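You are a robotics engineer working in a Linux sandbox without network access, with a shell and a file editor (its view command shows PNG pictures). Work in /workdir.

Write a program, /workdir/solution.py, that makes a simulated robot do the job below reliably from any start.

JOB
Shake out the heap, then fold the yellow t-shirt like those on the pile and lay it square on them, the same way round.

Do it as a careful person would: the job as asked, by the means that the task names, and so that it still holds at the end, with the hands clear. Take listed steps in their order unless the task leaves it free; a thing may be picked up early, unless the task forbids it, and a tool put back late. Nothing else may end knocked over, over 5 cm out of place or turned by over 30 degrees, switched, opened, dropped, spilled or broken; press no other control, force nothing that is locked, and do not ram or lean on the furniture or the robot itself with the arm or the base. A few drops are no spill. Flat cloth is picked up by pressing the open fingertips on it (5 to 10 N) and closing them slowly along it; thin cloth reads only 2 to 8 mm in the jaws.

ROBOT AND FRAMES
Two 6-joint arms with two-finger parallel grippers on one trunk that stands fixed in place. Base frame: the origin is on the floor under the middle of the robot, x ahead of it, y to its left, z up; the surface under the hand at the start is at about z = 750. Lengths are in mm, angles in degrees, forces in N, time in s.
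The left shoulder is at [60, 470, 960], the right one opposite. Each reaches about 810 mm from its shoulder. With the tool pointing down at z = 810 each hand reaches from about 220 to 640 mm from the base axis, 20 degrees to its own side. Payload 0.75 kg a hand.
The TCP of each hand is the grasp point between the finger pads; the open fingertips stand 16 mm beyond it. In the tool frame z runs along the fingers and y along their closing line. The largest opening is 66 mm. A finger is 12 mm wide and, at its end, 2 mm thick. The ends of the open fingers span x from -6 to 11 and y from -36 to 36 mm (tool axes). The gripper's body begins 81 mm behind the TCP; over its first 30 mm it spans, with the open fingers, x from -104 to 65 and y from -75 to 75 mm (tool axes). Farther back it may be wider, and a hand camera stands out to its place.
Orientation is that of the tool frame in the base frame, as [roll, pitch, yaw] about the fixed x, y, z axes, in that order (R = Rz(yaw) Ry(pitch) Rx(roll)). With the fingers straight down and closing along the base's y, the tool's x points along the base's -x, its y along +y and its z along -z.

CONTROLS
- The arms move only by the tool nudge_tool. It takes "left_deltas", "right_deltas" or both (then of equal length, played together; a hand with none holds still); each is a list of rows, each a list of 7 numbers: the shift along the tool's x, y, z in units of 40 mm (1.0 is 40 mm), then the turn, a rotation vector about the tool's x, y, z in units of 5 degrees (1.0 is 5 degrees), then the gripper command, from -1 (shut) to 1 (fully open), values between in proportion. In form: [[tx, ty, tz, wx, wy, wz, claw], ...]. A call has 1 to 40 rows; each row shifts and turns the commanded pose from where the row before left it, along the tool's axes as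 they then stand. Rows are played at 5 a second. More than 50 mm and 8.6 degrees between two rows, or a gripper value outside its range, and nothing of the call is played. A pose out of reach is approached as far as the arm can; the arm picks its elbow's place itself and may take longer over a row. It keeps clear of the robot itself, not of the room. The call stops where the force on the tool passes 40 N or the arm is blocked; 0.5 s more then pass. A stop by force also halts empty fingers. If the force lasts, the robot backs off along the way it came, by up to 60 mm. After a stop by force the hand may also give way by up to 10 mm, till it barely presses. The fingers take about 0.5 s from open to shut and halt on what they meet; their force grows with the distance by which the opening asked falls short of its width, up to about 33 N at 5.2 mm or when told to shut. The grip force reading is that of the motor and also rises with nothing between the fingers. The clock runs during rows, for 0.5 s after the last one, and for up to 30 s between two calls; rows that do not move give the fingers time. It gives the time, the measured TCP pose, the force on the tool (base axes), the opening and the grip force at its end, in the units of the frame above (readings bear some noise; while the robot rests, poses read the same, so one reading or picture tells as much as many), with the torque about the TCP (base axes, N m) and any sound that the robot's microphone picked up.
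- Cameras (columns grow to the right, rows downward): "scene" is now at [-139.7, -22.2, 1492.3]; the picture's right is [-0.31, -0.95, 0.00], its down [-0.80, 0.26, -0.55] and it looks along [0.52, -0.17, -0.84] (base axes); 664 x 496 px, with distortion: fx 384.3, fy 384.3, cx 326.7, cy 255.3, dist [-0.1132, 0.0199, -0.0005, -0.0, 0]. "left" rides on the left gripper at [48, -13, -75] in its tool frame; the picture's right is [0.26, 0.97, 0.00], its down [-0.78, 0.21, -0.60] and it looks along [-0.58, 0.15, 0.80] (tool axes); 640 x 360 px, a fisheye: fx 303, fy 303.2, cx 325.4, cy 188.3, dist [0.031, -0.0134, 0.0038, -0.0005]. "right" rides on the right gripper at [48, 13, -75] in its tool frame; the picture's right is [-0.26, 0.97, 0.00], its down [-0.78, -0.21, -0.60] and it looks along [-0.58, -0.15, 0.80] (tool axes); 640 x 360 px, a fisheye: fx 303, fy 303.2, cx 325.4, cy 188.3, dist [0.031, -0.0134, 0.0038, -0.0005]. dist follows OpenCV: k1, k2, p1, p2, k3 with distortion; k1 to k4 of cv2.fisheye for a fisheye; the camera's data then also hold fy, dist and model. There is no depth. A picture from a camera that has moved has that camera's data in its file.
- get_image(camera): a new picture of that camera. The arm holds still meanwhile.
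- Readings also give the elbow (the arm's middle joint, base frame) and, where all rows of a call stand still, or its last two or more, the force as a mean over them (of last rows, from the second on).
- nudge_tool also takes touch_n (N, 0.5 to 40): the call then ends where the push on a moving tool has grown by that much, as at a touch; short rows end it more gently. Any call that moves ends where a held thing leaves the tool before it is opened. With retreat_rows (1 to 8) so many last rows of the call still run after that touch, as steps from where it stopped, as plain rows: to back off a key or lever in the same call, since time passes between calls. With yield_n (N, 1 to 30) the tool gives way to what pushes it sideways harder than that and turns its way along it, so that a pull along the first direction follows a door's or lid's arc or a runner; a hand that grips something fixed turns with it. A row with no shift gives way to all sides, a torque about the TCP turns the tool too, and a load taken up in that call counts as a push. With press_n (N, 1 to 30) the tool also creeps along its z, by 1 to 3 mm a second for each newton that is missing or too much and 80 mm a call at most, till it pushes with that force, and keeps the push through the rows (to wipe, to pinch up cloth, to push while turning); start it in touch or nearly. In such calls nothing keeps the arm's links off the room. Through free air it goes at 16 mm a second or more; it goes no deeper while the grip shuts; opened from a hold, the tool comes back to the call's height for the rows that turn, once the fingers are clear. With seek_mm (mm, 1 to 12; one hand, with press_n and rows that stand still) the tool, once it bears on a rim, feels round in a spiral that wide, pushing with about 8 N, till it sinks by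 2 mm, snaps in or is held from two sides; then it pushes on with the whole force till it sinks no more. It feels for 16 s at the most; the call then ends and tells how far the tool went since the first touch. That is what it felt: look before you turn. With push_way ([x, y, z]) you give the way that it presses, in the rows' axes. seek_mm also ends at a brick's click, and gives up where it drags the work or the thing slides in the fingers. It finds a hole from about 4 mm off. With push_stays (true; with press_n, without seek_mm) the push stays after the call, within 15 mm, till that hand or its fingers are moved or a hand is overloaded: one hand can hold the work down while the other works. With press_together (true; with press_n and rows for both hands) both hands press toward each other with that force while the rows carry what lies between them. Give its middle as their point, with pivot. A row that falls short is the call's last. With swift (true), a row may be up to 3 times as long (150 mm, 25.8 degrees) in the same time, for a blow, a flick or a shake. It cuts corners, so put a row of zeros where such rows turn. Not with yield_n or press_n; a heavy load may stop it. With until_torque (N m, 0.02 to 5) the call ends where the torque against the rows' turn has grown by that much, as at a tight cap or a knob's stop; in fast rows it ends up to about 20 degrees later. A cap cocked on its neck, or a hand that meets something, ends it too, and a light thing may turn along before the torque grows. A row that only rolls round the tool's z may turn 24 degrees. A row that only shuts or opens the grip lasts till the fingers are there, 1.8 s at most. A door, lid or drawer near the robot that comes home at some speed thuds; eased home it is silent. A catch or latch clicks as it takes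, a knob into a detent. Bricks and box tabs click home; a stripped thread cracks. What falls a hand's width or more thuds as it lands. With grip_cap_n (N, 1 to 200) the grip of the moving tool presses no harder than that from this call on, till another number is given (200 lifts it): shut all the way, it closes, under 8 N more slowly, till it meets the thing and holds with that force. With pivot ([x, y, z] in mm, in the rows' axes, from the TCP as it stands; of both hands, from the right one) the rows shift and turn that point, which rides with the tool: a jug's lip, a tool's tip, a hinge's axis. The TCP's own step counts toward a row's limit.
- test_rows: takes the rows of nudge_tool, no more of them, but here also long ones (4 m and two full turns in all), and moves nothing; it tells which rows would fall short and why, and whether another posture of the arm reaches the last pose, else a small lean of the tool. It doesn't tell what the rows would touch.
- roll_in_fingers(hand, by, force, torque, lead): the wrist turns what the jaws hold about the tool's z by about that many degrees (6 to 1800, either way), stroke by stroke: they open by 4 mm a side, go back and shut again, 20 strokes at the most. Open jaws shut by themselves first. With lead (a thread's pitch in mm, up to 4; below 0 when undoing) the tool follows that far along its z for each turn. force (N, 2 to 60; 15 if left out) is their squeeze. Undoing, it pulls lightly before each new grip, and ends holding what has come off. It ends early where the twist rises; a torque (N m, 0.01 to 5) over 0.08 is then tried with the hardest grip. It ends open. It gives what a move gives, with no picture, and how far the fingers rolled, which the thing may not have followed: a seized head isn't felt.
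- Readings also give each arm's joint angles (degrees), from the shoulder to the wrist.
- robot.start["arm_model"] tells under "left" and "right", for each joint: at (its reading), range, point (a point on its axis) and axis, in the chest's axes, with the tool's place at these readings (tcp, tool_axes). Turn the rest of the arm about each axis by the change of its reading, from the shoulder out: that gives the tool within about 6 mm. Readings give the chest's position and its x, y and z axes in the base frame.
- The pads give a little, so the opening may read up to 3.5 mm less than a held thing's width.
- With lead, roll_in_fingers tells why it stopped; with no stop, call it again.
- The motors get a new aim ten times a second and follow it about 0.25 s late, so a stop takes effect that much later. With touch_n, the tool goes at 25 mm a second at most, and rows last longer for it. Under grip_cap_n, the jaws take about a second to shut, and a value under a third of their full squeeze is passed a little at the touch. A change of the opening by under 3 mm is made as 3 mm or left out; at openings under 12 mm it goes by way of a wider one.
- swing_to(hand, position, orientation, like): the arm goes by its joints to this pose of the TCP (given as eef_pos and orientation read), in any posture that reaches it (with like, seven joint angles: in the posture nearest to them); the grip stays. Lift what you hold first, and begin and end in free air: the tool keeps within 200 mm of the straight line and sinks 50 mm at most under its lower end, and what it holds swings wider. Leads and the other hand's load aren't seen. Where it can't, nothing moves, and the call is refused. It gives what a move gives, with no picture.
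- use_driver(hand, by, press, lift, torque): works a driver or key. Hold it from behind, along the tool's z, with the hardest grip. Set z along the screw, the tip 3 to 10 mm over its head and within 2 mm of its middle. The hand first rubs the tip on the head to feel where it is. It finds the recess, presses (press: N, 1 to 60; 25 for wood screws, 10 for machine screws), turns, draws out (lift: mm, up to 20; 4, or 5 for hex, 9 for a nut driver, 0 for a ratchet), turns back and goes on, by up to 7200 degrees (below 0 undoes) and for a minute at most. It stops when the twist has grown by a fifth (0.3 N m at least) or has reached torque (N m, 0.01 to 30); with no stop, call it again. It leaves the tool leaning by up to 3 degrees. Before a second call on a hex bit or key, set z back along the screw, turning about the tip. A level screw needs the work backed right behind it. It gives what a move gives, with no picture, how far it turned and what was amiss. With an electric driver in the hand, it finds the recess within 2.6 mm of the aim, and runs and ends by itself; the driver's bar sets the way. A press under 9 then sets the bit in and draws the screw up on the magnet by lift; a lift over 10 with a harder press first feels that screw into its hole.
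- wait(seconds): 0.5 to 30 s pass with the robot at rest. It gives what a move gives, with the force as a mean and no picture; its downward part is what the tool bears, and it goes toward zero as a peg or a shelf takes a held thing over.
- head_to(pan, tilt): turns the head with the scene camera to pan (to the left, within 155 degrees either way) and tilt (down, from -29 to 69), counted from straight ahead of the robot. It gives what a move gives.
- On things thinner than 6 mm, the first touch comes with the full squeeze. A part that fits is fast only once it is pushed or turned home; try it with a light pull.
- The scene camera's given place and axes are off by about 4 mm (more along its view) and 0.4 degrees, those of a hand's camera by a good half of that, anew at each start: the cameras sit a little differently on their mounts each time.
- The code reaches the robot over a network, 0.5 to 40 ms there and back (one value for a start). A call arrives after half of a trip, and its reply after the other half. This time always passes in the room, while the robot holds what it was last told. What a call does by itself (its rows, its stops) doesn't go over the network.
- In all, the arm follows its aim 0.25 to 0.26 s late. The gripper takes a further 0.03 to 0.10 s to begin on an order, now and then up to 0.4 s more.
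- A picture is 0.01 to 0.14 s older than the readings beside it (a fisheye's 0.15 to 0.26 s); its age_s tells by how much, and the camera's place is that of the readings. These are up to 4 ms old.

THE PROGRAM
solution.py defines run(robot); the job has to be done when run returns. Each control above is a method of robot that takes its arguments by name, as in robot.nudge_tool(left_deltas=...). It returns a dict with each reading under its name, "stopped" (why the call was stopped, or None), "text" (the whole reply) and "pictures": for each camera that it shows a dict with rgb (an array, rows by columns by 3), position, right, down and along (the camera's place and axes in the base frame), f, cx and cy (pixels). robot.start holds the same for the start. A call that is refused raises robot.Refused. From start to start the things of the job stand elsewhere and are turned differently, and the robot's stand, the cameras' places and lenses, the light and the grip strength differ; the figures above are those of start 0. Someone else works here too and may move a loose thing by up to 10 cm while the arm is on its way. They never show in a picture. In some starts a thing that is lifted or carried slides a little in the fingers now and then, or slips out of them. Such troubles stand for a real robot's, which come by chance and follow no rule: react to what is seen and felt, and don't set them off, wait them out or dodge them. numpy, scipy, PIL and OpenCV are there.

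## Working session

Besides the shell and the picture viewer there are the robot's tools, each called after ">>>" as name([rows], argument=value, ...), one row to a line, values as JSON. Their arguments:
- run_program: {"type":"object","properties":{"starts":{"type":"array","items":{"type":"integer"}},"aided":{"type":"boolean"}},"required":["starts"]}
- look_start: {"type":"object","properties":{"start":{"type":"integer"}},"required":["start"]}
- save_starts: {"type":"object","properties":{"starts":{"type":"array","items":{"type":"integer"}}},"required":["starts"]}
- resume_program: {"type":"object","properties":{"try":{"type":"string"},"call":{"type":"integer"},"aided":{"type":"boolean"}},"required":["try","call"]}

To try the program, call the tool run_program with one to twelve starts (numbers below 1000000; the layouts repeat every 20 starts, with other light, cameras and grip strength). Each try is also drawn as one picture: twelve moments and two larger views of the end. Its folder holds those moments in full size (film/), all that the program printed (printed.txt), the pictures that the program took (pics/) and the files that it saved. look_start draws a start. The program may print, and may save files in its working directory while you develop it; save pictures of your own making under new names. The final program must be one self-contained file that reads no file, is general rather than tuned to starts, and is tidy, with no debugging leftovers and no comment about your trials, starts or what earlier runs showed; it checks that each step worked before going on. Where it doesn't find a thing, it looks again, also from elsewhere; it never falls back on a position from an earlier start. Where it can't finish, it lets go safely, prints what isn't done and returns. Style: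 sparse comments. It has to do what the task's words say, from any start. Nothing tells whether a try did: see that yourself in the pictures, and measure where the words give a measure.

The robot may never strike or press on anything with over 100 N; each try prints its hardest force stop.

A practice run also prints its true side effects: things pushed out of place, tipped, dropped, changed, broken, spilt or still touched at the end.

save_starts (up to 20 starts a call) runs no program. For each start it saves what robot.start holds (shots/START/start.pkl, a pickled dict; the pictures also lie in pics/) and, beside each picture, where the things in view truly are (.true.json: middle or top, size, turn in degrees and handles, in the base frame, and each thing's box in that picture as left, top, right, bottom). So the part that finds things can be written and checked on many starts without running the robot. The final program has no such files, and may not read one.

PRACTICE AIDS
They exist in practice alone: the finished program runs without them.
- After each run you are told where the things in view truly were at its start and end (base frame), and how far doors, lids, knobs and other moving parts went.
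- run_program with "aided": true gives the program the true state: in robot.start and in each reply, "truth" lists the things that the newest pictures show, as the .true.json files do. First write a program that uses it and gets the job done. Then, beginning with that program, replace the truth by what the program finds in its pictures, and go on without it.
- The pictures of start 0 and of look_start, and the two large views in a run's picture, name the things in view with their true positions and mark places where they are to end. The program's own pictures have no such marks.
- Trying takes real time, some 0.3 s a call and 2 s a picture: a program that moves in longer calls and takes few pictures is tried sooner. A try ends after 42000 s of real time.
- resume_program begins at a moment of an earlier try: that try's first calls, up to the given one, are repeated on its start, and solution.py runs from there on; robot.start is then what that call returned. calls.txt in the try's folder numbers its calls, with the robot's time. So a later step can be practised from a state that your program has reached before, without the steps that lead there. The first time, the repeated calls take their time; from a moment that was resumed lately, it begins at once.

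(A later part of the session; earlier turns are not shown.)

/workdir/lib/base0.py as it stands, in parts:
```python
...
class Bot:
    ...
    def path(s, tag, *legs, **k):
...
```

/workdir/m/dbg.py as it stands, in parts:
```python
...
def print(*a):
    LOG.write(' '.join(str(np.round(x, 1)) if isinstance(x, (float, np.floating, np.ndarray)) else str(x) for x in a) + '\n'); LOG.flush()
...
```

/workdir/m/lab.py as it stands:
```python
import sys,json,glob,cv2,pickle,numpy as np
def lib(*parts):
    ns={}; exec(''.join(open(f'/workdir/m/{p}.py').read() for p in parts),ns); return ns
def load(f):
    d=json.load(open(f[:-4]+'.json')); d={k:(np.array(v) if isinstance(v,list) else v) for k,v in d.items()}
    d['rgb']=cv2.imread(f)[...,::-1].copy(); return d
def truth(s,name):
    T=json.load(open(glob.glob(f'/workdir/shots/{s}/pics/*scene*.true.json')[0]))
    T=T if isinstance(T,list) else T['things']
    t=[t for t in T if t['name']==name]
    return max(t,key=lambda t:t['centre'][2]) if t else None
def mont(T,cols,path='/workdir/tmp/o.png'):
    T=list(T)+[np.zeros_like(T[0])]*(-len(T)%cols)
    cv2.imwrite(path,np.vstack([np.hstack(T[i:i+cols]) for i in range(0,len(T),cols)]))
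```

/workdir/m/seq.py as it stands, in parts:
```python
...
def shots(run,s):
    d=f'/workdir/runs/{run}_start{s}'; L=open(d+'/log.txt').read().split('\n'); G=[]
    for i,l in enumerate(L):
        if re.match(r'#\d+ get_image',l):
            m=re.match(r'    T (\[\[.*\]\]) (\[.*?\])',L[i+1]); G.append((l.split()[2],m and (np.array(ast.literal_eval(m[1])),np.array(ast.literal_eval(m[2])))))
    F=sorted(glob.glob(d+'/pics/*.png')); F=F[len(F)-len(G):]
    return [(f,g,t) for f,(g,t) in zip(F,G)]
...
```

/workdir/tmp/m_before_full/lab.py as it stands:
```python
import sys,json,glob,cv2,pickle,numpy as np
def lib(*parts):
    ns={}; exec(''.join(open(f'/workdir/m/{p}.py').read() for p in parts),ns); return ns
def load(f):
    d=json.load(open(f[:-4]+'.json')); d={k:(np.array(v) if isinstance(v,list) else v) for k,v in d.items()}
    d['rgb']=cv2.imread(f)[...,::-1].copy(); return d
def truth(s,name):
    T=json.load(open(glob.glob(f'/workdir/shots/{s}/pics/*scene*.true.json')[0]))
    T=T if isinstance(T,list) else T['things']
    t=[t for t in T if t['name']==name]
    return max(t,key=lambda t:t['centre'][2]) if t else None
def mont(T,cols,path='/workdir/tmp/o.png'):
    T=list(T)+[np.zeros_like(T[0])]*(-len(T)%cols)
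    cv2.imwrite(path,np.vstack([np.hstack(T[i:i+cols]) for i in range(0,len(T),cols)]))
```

View /workdir/tmp/o.png

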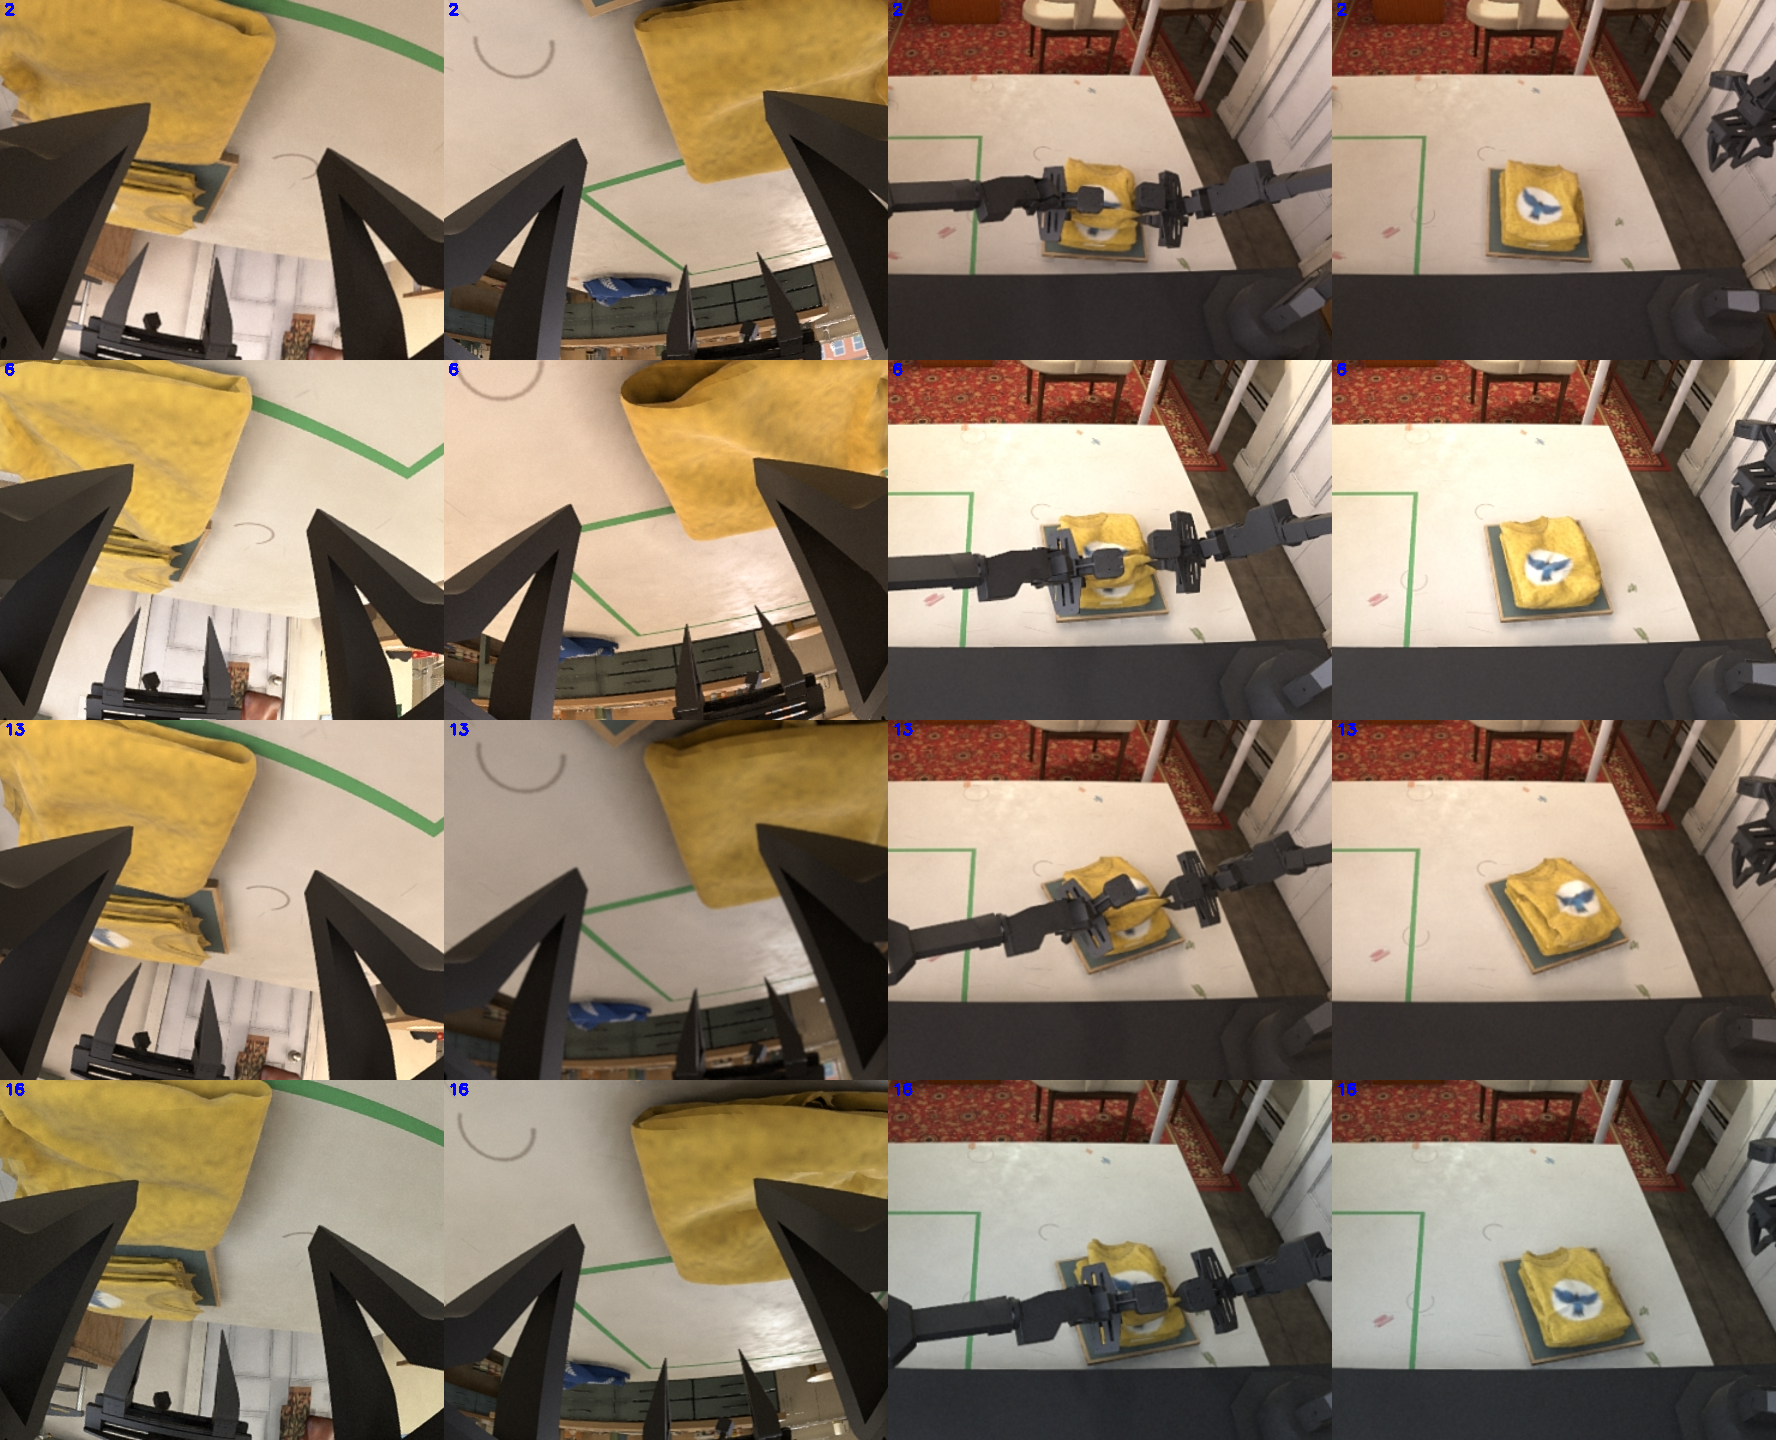

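```bash
cd /workdir; for s in 2 4 6 8 11 12 13 16 17 18; do echo "$s $(grep -h -E '^strip' runs/029_start$s/log.txt | cut -c1-150) | $(grep -h '^packet' runs/029_start$s/log.txt) | $(grep -B12 '^packet' runs/029_start$s/log.txt | grep '    T' | tail -1 | sed 's/.*\] //')"; done; python3 m/seq.py 029 2,6,8,12,13,16,17,18,4,11 fold_half:0:758:150 'bring_near:0:765:150'; cat lib/ik.py | head -60
```

```text
2 strip [653.6  -6. ] -2.4 [64, 69, 75, 75, 81, 76, 81, 88, 83, 89] | packet [405.1  -3.3] -5.3 top -116.8 end 110.3 [86, 86, 87, 86, 87, 87, 84, 86] | 0.2 795.0
4 strip [641.5   3.1] -1.4 [70, 60, 72, 72, 64, 78, 103, 103, 89, 91] | packet [402.5  29.5] 2.3 top -118.6 end 112.0 [95, 107, 117, 108, 113, 118, 82, 101] | 0.3 795.0
6 strip [654.3  32.3] 4.6 [75, 73, 80, 79, 82, 84, 83, 87, 86, 84] | packet [401.8   6.9] 6.1 top -118.4 end 110.4 [90, 80, 92, 86, 90, 94, 91, 93] | 0.2 802.0
8 strip [651.4   0.9] 0.7 [70, 71, 75, 75, 78, 78, 85, 91, 88, 84] | packet [420.7  -9.8] 0.8 top -120.9 end 112.0 [89, 81, 86, 85, 89, 91, 83, 85] | 0.3 801.0
11 strip [640.1  15.8] -1.0 [71, 70, 80, 80, 85, 86, 99, 98, 96, 90] | packet [399.8  27.4] 0.0 top -117.3 end 112.2 [95, 91, 91, 89, 97, 103, 87, 91] | 0.3 791.0
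12 strip [650.7 -30. ] -4.9 [71, 79, 81, 79, 82, 79, 79, 80, 78, 82] | packet [398.1 -11.5] 0.0 top -121.4 end 112.6 [86, 83, 89, 89, 88, 87, 84, 88] | 0.2 797.0
13 strip [673.4   2.8] 1.2 [66, 62, 70, 72, 79, 78, 84, 93, 87, 81] | packet [408.9  -7. ] 2.1 top -118.2 end 114.2 [84, 86, 87, 84, 87, 97, 87, 87] | 0.2 795.0
16 strip [647.7   9.6] 2.3 [74, 72, 77, 77, 79, 79, 89, 89, 82, 80] | packet [386.3 -11.2] -1.5 top -115.4 end 111.1 [84, 79, 91, 82, 88, 86, 83, 87] | 0.2 803.0
17 strip [653.6   3.9] 1.3 [73, 75, 79, 79, 81, 81, 81, 81, 87, 85] | packet [412.3  -0.6] 6.1 top -119.2 end 113.0 [88, 84, 87, 83, 88, 89, 86, 89] | 0.3 800.0
18 strip [658.9  25.8] 1.1 [62, 57, 71, 66, 68, 77, 88, 78, 87, 84] | packet [402.5  28.8] 4.7 top -122.1 end 118.6 [90, 87, 99, 83, 82, 89, 77, 76] | 0.3 796.0
import numpy as np, pickle
from scipy.spatial.transform import Rotation as Rot
M = pickle.load(open('/workdir/shots/0/start.pkl', 'rb'))['arm_model']
J = [0, 1, 3, 4, 5, 6]
def rv(a, t):
    K = np.array([[0, -a[2], a[1]], [a[2], 0, -a[0]], [-a[1], a[0], 0]])
    return np.eye(3) + np.sin(t) * K + (1 - np.cos(t)) * K @ K
def fk(h, q):
    m = M[h]; R = np.eye(3); t = np.zeros(3); ax = []; pt = []
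    for i, j in enumerate(J):
        a = np.array(m['axis'][j]); a /= np.linalg.norm(a); p = np.array(m['point'][j])
        ax.append(R @ a); pt.append(R @ p + t + [0, 0, 960])
        Q = rv(a, np.radians(q[i] - m['at'][j]))
        t = t + R @ (p - Q @ p); R = R @ Q
    return R @ np.array(m['tcp']) + t + [0, 0, 960], R @ np.array(m['tool_axes']).T, np.array(ax), np.array(pt)
def ik(h, q, p, R):
    q = np.array(q, float); lim = np.array([M[h]['range'][j] for j in J])
    for _ in range(40):
        p0, R0, ax, pt = fk(h, q)
        e = np.r_[p - p0, 200 * Rot.from_matrix(R @ R0.T).as_rotvec()]
        if np.linalg.norm(e) < 0.7: break
        Jm = np.vstack([np.cross(ax, p0 - pt).T, 200 * ax.T])
        d = np.degrees(Jm.T @ np.linalg.solve(Jm @ Jm.T + 100 * np.eye(6), e))
        q = np.clip(q + d * min(1, 12 / np.abs(d).max()), lim[:, 0], lim[:, 1])
    return q, np.linalg.norm(e), pt
```

View /workdir/tmp/o.png

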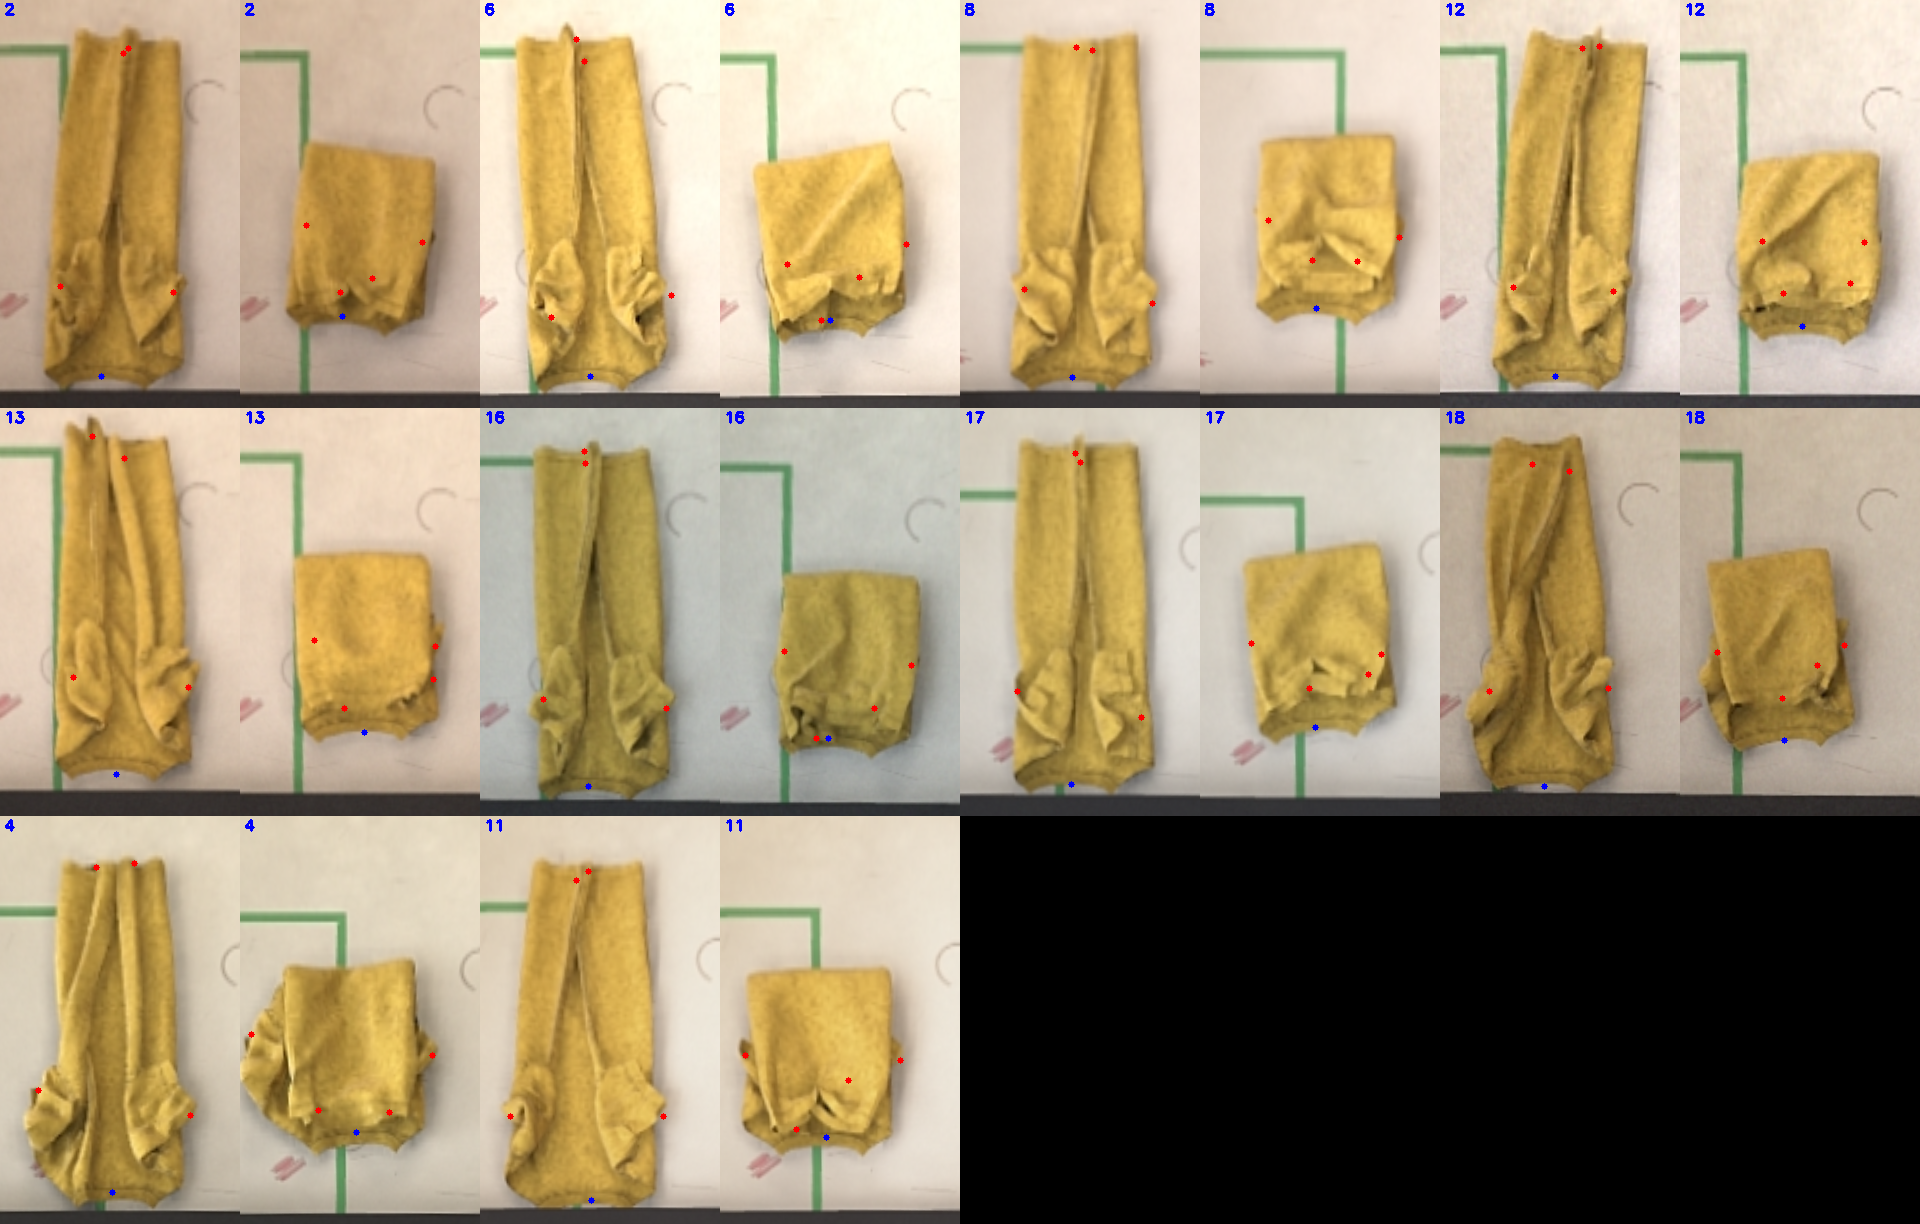

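```bash
cd /workdir; python3 - <<'E'
import sys; sys.path.insert(0,'m')
from seq import *
T=[]
for s in (3,13,5,14):
    S=shots('031',s)
    m=[q for q in S if 'sleeve' in q[1] and q[1].endswith('.l')][:1]+[q for q in S if 'sleeve' in q[1] and q[1].endswith('.r')][:1]+[q for q in S if 'hem' in q[1] and 'shake' not in q[1] and q[1].endswith('.l')][:1]
    print(s,[q[1] for q in S if not q[1].endswith('.s')])
    if len(m)<3:
        m=[q for q in S if 'carry' in q[1] and not q[1].endswith('.s')][:3]
    for q in m:
        im=cv2.imread(q[0]); cv2.putText(im,f'{s} {q[1]}',(4,14),0,.5,(255,0,0),2); T.append(im)
mont(T,3)
E
```

```text
3 ['take_tips<hang_by_ends<spread.l', 'take_tips<hang_by_ends<spread.r', 'take_tips<shake_by_hem<spread.l', 'take_tips<shake_by_hem<spread.r', 'line_up<carry<sleeve.r', 'line_up<carry<sleeve.l', 'line_up<carry<hem.l', 'line_up<carry<hem.r', 'line_up<fold_half.l', 'line_up<fold_half.r']
13 ['take_tips<hang_by_ends<spread.l', 'take_tips<hang_by_ends<spread.r', 'take_tips<shake_by_hem<spread.l', 'take_tips<shake_by_hem<spread.r', 'line_up<carry<sleeve.r', 'line_up<carry<sleeve.l', 'line_up<carry<hem.l', 'line_up<carry<hem.r', 'line_up<fold_half.l', 'line_up<fold_half.r']
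5 ['take_tips<hang_by_ends<spread.l', 'take_tips<hang_by_ends<spread.r', 'take_tips<shake_by_hem<spread.l', 'take_tips<shake_by_hem<spread.r', 'line_up<carry<sleeve.r', 'line_up<carry<hem.r', 'line_up<carry<sleeve.l', 'line_up<carry<hem.l', 'line_up<fold_half.l', 'line_up<fold_half.r']
14 ['take_tips<hang_by_ends<spread.l', 'take_tips<hang_by_ends<spread.r', 'take_tips<shake_by_hem<spread.l', 'take_tips<shake_by_hem<spread.r', 'line_up<carry<sleeve.r', 'line_up<carry<hem.r', 'line_up<carry<sleeve.l', 'line_up<carry<hem.l', 'line_up<fold_half.l', 'line_up<fold_half.r']
```

View /workdir/tmp/o.png

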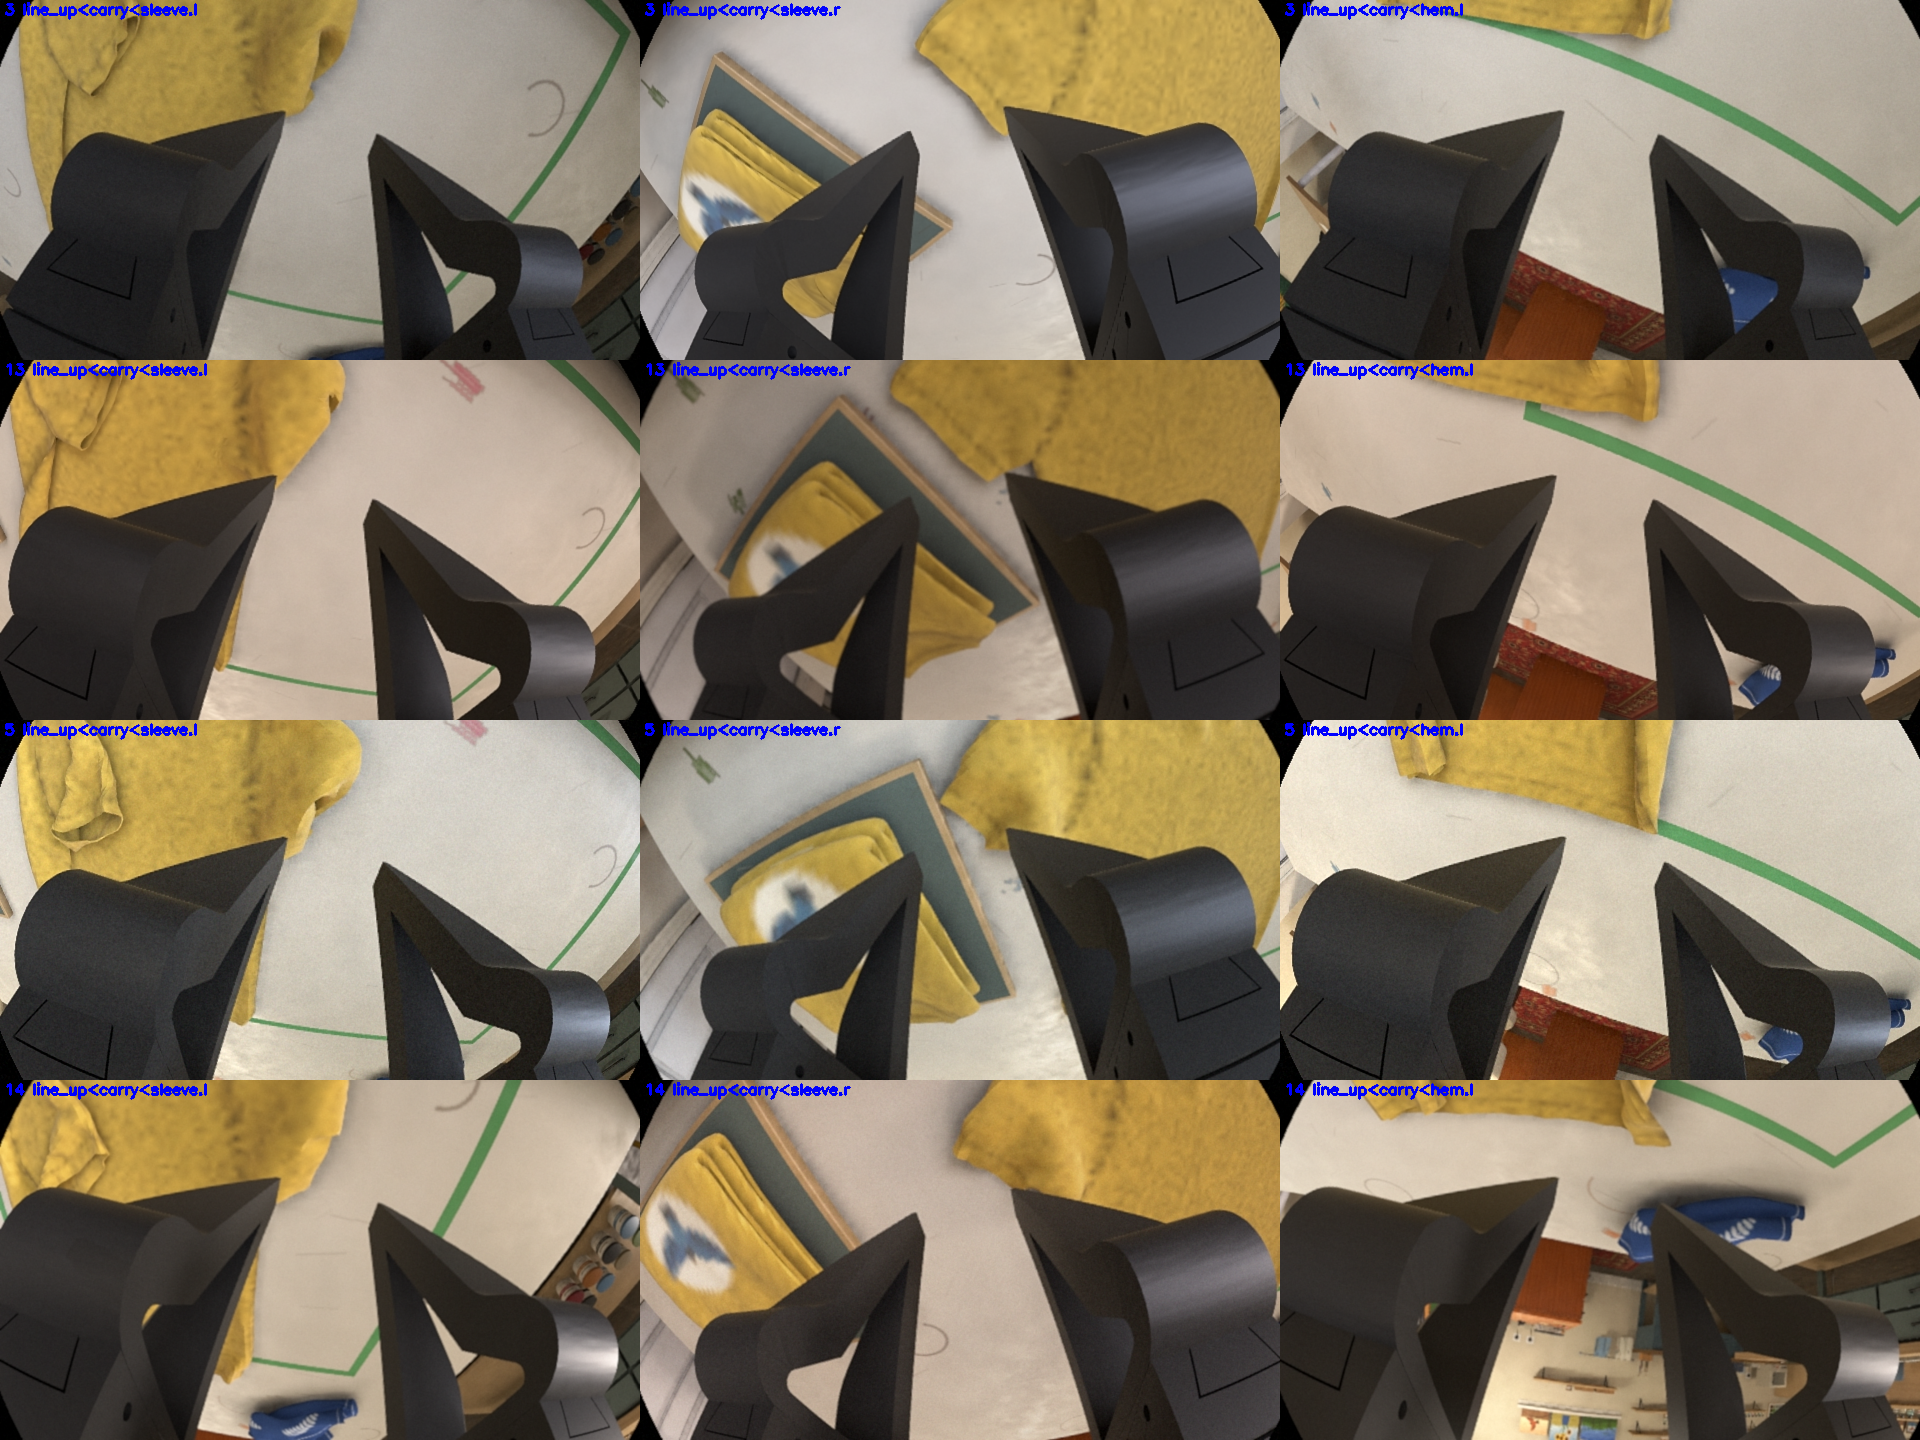

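```bash
cd /workdir; for s in 0 1 3 4 5 7 9 11 13 14 15 19; do echo "$s $(grep -B1 -m1 '^measure' runs/031_start$s/log.txt | head -1)"; done; grep -h "    T" runs/031_start3/log.txt; grep -h -B1 "^measure" runs/031_start{5,14}/log.txt | grep -v '^--'
```

```text
0     T [[658, 162, 759], [642, -145, 761], [319, -214, 753], [348, 231, 751]] [233.0, 25.0, 752.0] 0.9 782.0
1     T [[631, 161, 752], [637, -127, 761], [320, -224, 755], [343, 169, 751]] [226.0, 10.0, 752.0] 0.9 780.0
3     T [[645, 142, 756], [642, -148, 762], [305, -230, 756], [340, 179, 751]] [225.0, 5.0, 752.0] 1.0 783.0
4     T [[637, 151, 758], [635, -133, 761], [321, -229, 755], [342, 169, 751]] [227.0, 3.0, 752.0] 0.9 783.0
5     T [[640, 157, 753], [641, -145, 753], [328, -207, 758], [341, 180, 751]] [228.0, 9.0, 752.0] 0.9 792.0
7     T [[651, 162, 759], [645, -144, 759], [311, -212, 751], [340, 204, 751]] [227.0, 19.0, 752.0] 0.9 784.0
9     T [[651, 152, 752], [640, -154, 761], [294, -214, 758], [353, 169, 751]] [225.0, 16.0, 752.0] 0.9 784.0
11     T [[646, 153, 752], [639, -150, 763], [297, -223, 759], [297, 191, 751]] [226.0, 13.0, 752.0] 0.9 798.0
13     T [[634, 158, 761], [624, -140, 755], [303, -239, 758], [337, 154, 751]] [222.0, -1.0, 752.0] 0.9 779.0
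14     T [[635, 167, 752], [651, -110, 760], [334, -206, 762], [322, 184, 751]] [225.0, 18.0, 753.0] 0.9 780.0
15     T [[649, 154, 765], [649, -137, 762], [307, -228, 757], [345, 170, 751]] [228.0, 14.0, 752.0] 0.9 781.0
19     T [[649, 130, 764], [633, -155, 759], [296, -219, 756], [323, 164, 751]] [232.0, 23.0, 752.0] 0.9 775.0
    T [[392, -28, 762], [416, -27, 751], [502, -63, 751], [343, 70, 766]] [448.0, 31.0, 752.0] 0.2 850.0
    T [[537, 165, 766], [522, -117, 752], [312, -175, 764], [262, 280, 763]] [380.0, 66.0, 756.0] 0.7 780.0
    T [[645, 142, 756], [642, -148, 762], [305, -230, 756], [340, 179, 751]] [225.0, 5.0, 752.0] 1.0 783.0
    T [[645, 142, 756], [642, -148, 762], [305, -230, 756], [340, 179, 751]] [225.0, 5.0, 752.0] 1.0 783.0
    T [[644, 141, 755], [647, -90, 765], [315, 17, 776], [340, 179, 751]] [227.0, 3.0, 752.0] 0.8 783.0
    T [[644, 141, 755], [647, -91, 765], [326, 48, 770], [340, 179, 751]] [227.0, 3.0, 752.0] 0.8 783.0
    T [[615, 152, 755], [646, -82, 765], [326, 38, 757], [332, 46, 772]] [227.0, 2.0, 752.0] 0.6 798.0
    T [[615, 152, 755], [646, -82, 765], [326, 41, 763], [329, 45, 785]] [227.0, 2.0, 752.0] 0.6 799.0
    T [[624, 40, 775], [656, -56, 766], [330, 41, 763], [334, 43, 786]] [229.0, 1.0, 752.0] 0.6 798.0
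    T [[625, 32, 760], [655, -58, 766], [330, 41, 763], [334, 43, 786]] [229.0, 1.0, 752.0] 0.6 798.0
    T [[625, 32, 760], [655, -58, 766], [330, 41, 763], [334, 43, 786]] [229.0, 1.0, 752.0] 0.6 798.0
    T [[632, 47, 925], [623, -53, 935], [417, 39, 763], [421, 41, 786]] [316.0, -4.0, 752.0] 0.4 948.0
    T [[370, 61, 761], [351, -68, 780], [417, 39, 763], [409, 40, 778]] [316.0, -4.0, 752.0] 0.3 805.0
    T [[361, 56, 759], [330, -68, 770], [409, 39, 763], [386, 43, 774]] [311.0, -8.0, 752.0] 0.3 800.0
    T [[361, 56, 760], [329, -77, 760], [410, 39, 763], [390, 42, 776]] [311.0, -8.0, 752.0] 0.3 802.0
    T [[640, 157, 753], [641, -145, 753], [328, -207, 758], [341, 180, 751]] [228.0, 9.0, 752.0] 0.9 792.0
measure -1.1 1.0 [156, 158, 153, 161, 151, 165, 184, 231, 129, 129]
    T [[640, 157, 753], [643, -98, 768], [353, 17, 765], [341, 180, 751]] [228.0, 9.0, 752.0] 0.8 792.0
measure -0.4 1.0 [157, 125, 154, 116, 154, 105, 189, 95, 130, 88]
    T [[647, 157, 752], [644, -9, 757], [363, 18, 761], [345, 180, 751]] [235.0, 2.0, 752.0] 0.7 791.0
measure 0.2 1.0 [155, 76, 153, 90, 153, 98, 192, 96, 116, 90]
    T [[644, 161, 762], [640, -6, 757], [364, 18, 764], [358, 52, 778]] [235.0, 6.0, 752.0] 0.6 785.0
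measure -0.4 1.0 [145, 75, 128, 89, 109, 98, 93, 95, 81, 90]
    T [[647, 20, 765], [646, 6, 756], [370, 20, 764], [365, 55, 778]] [241.0, 11.0, 752.0] 0.5 785.0
measure -0.7 1.0 [85, 67, 85, 85, 94, 96, 93, 94, 82, 86]
    T [[635, 167, 752], [651, -110, 760], [334, -206, 762], [322, 184, 751]] [225.0, 18.0, 753.0] 0.9 780.0
measure 2.3 3.8 [148, 152, 154, 161, 156, 163, 197, 238, 138, 146]
    T [[635, 167, 752], [651, -93, 768], [348, 38, 759], [322, 184, 751]] [227.0, 13.0, 753.0] 0.8 783.0
measure 2.8 3.8 [150, 134, 155, 125, 158, 111, 200, 100, 141, 93]
    T [[638, 178, 752], [641, 26, 767], [353, 38, 759], [322, 184, 751]] [232.0, 8.0, 752.0] 0.7 783.0
measure 3.0 3.8 [157, 78, 157, 91, 156, 98, 199, 101, 132, 95]
    T [[625, 185, 771], [640, 26, 767], [356, 33, 757], [349, 51, 784]] [232.0, 11.0, 754.0] 0.6 790.0
measure 2.9 3.8 [132, 78, 123, 91, 104, 98, 92, 100, 81, 93]
    T [[652, 47, 780], [644, 36, 766], [365, 39, 757], [360, 56, 785]] [241.0, 18.0, 753.0] 0.5 791.0
measure 2.5 3.8 [78, 68, 83, 85, 94, 95, 94, 96, 84, 89]
```

```bash
cd /workdir; for s in 0 1 3 4 5 7 9 11 13 14 15 19; do echo "$s $(grep '^variant' runs/031_start$s/log.txt) strip $(grep -B1 '^strip' runs/031_start$s/log.txt | head -1| sed 's/.*\] //') packet $(grep '    T' runs/031_start$s/log.txt | tail -1 | sed 's/.*\] //')"; done; python3 m/seq.py 031 5,14,13 measure:1:756:200 measure:2:758:200 measure:3:758:200 'measure:-1:758:200' 'fold_half:2:765:200' 'fold_half|look:-1:765:200'
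```

```text
0 variant A strip 0.4 805.0 packet 0.2 800.0
1 variant B strip 0.4 801.0 packet 0.2 799.0
3 variant D strip 0.6 798.0 packet 0.3 802.0
4 variant E strip 0.4 795.0 packet 0.3 802.0
5 variant G strip 0.5 785.0 packet 0.3 795.0
7 variant F strip 0.4 788.0 packet 0.2 805.0
9 variant B strip 0.4 801.0 packet 0.2 817.0
11 variant A strip 0.4 809.0 packet 0.2 802.0
13 variant D strip 0.5 790.0 packet 0.3 791.0
14 variant G strip 0.5 791.0 packet 0.3 800.0
15 variant A strip 0.4 801.0 packet 0.2 796.0
19 variant E strip 0.4 792.0 packet 0.3 807.0
```

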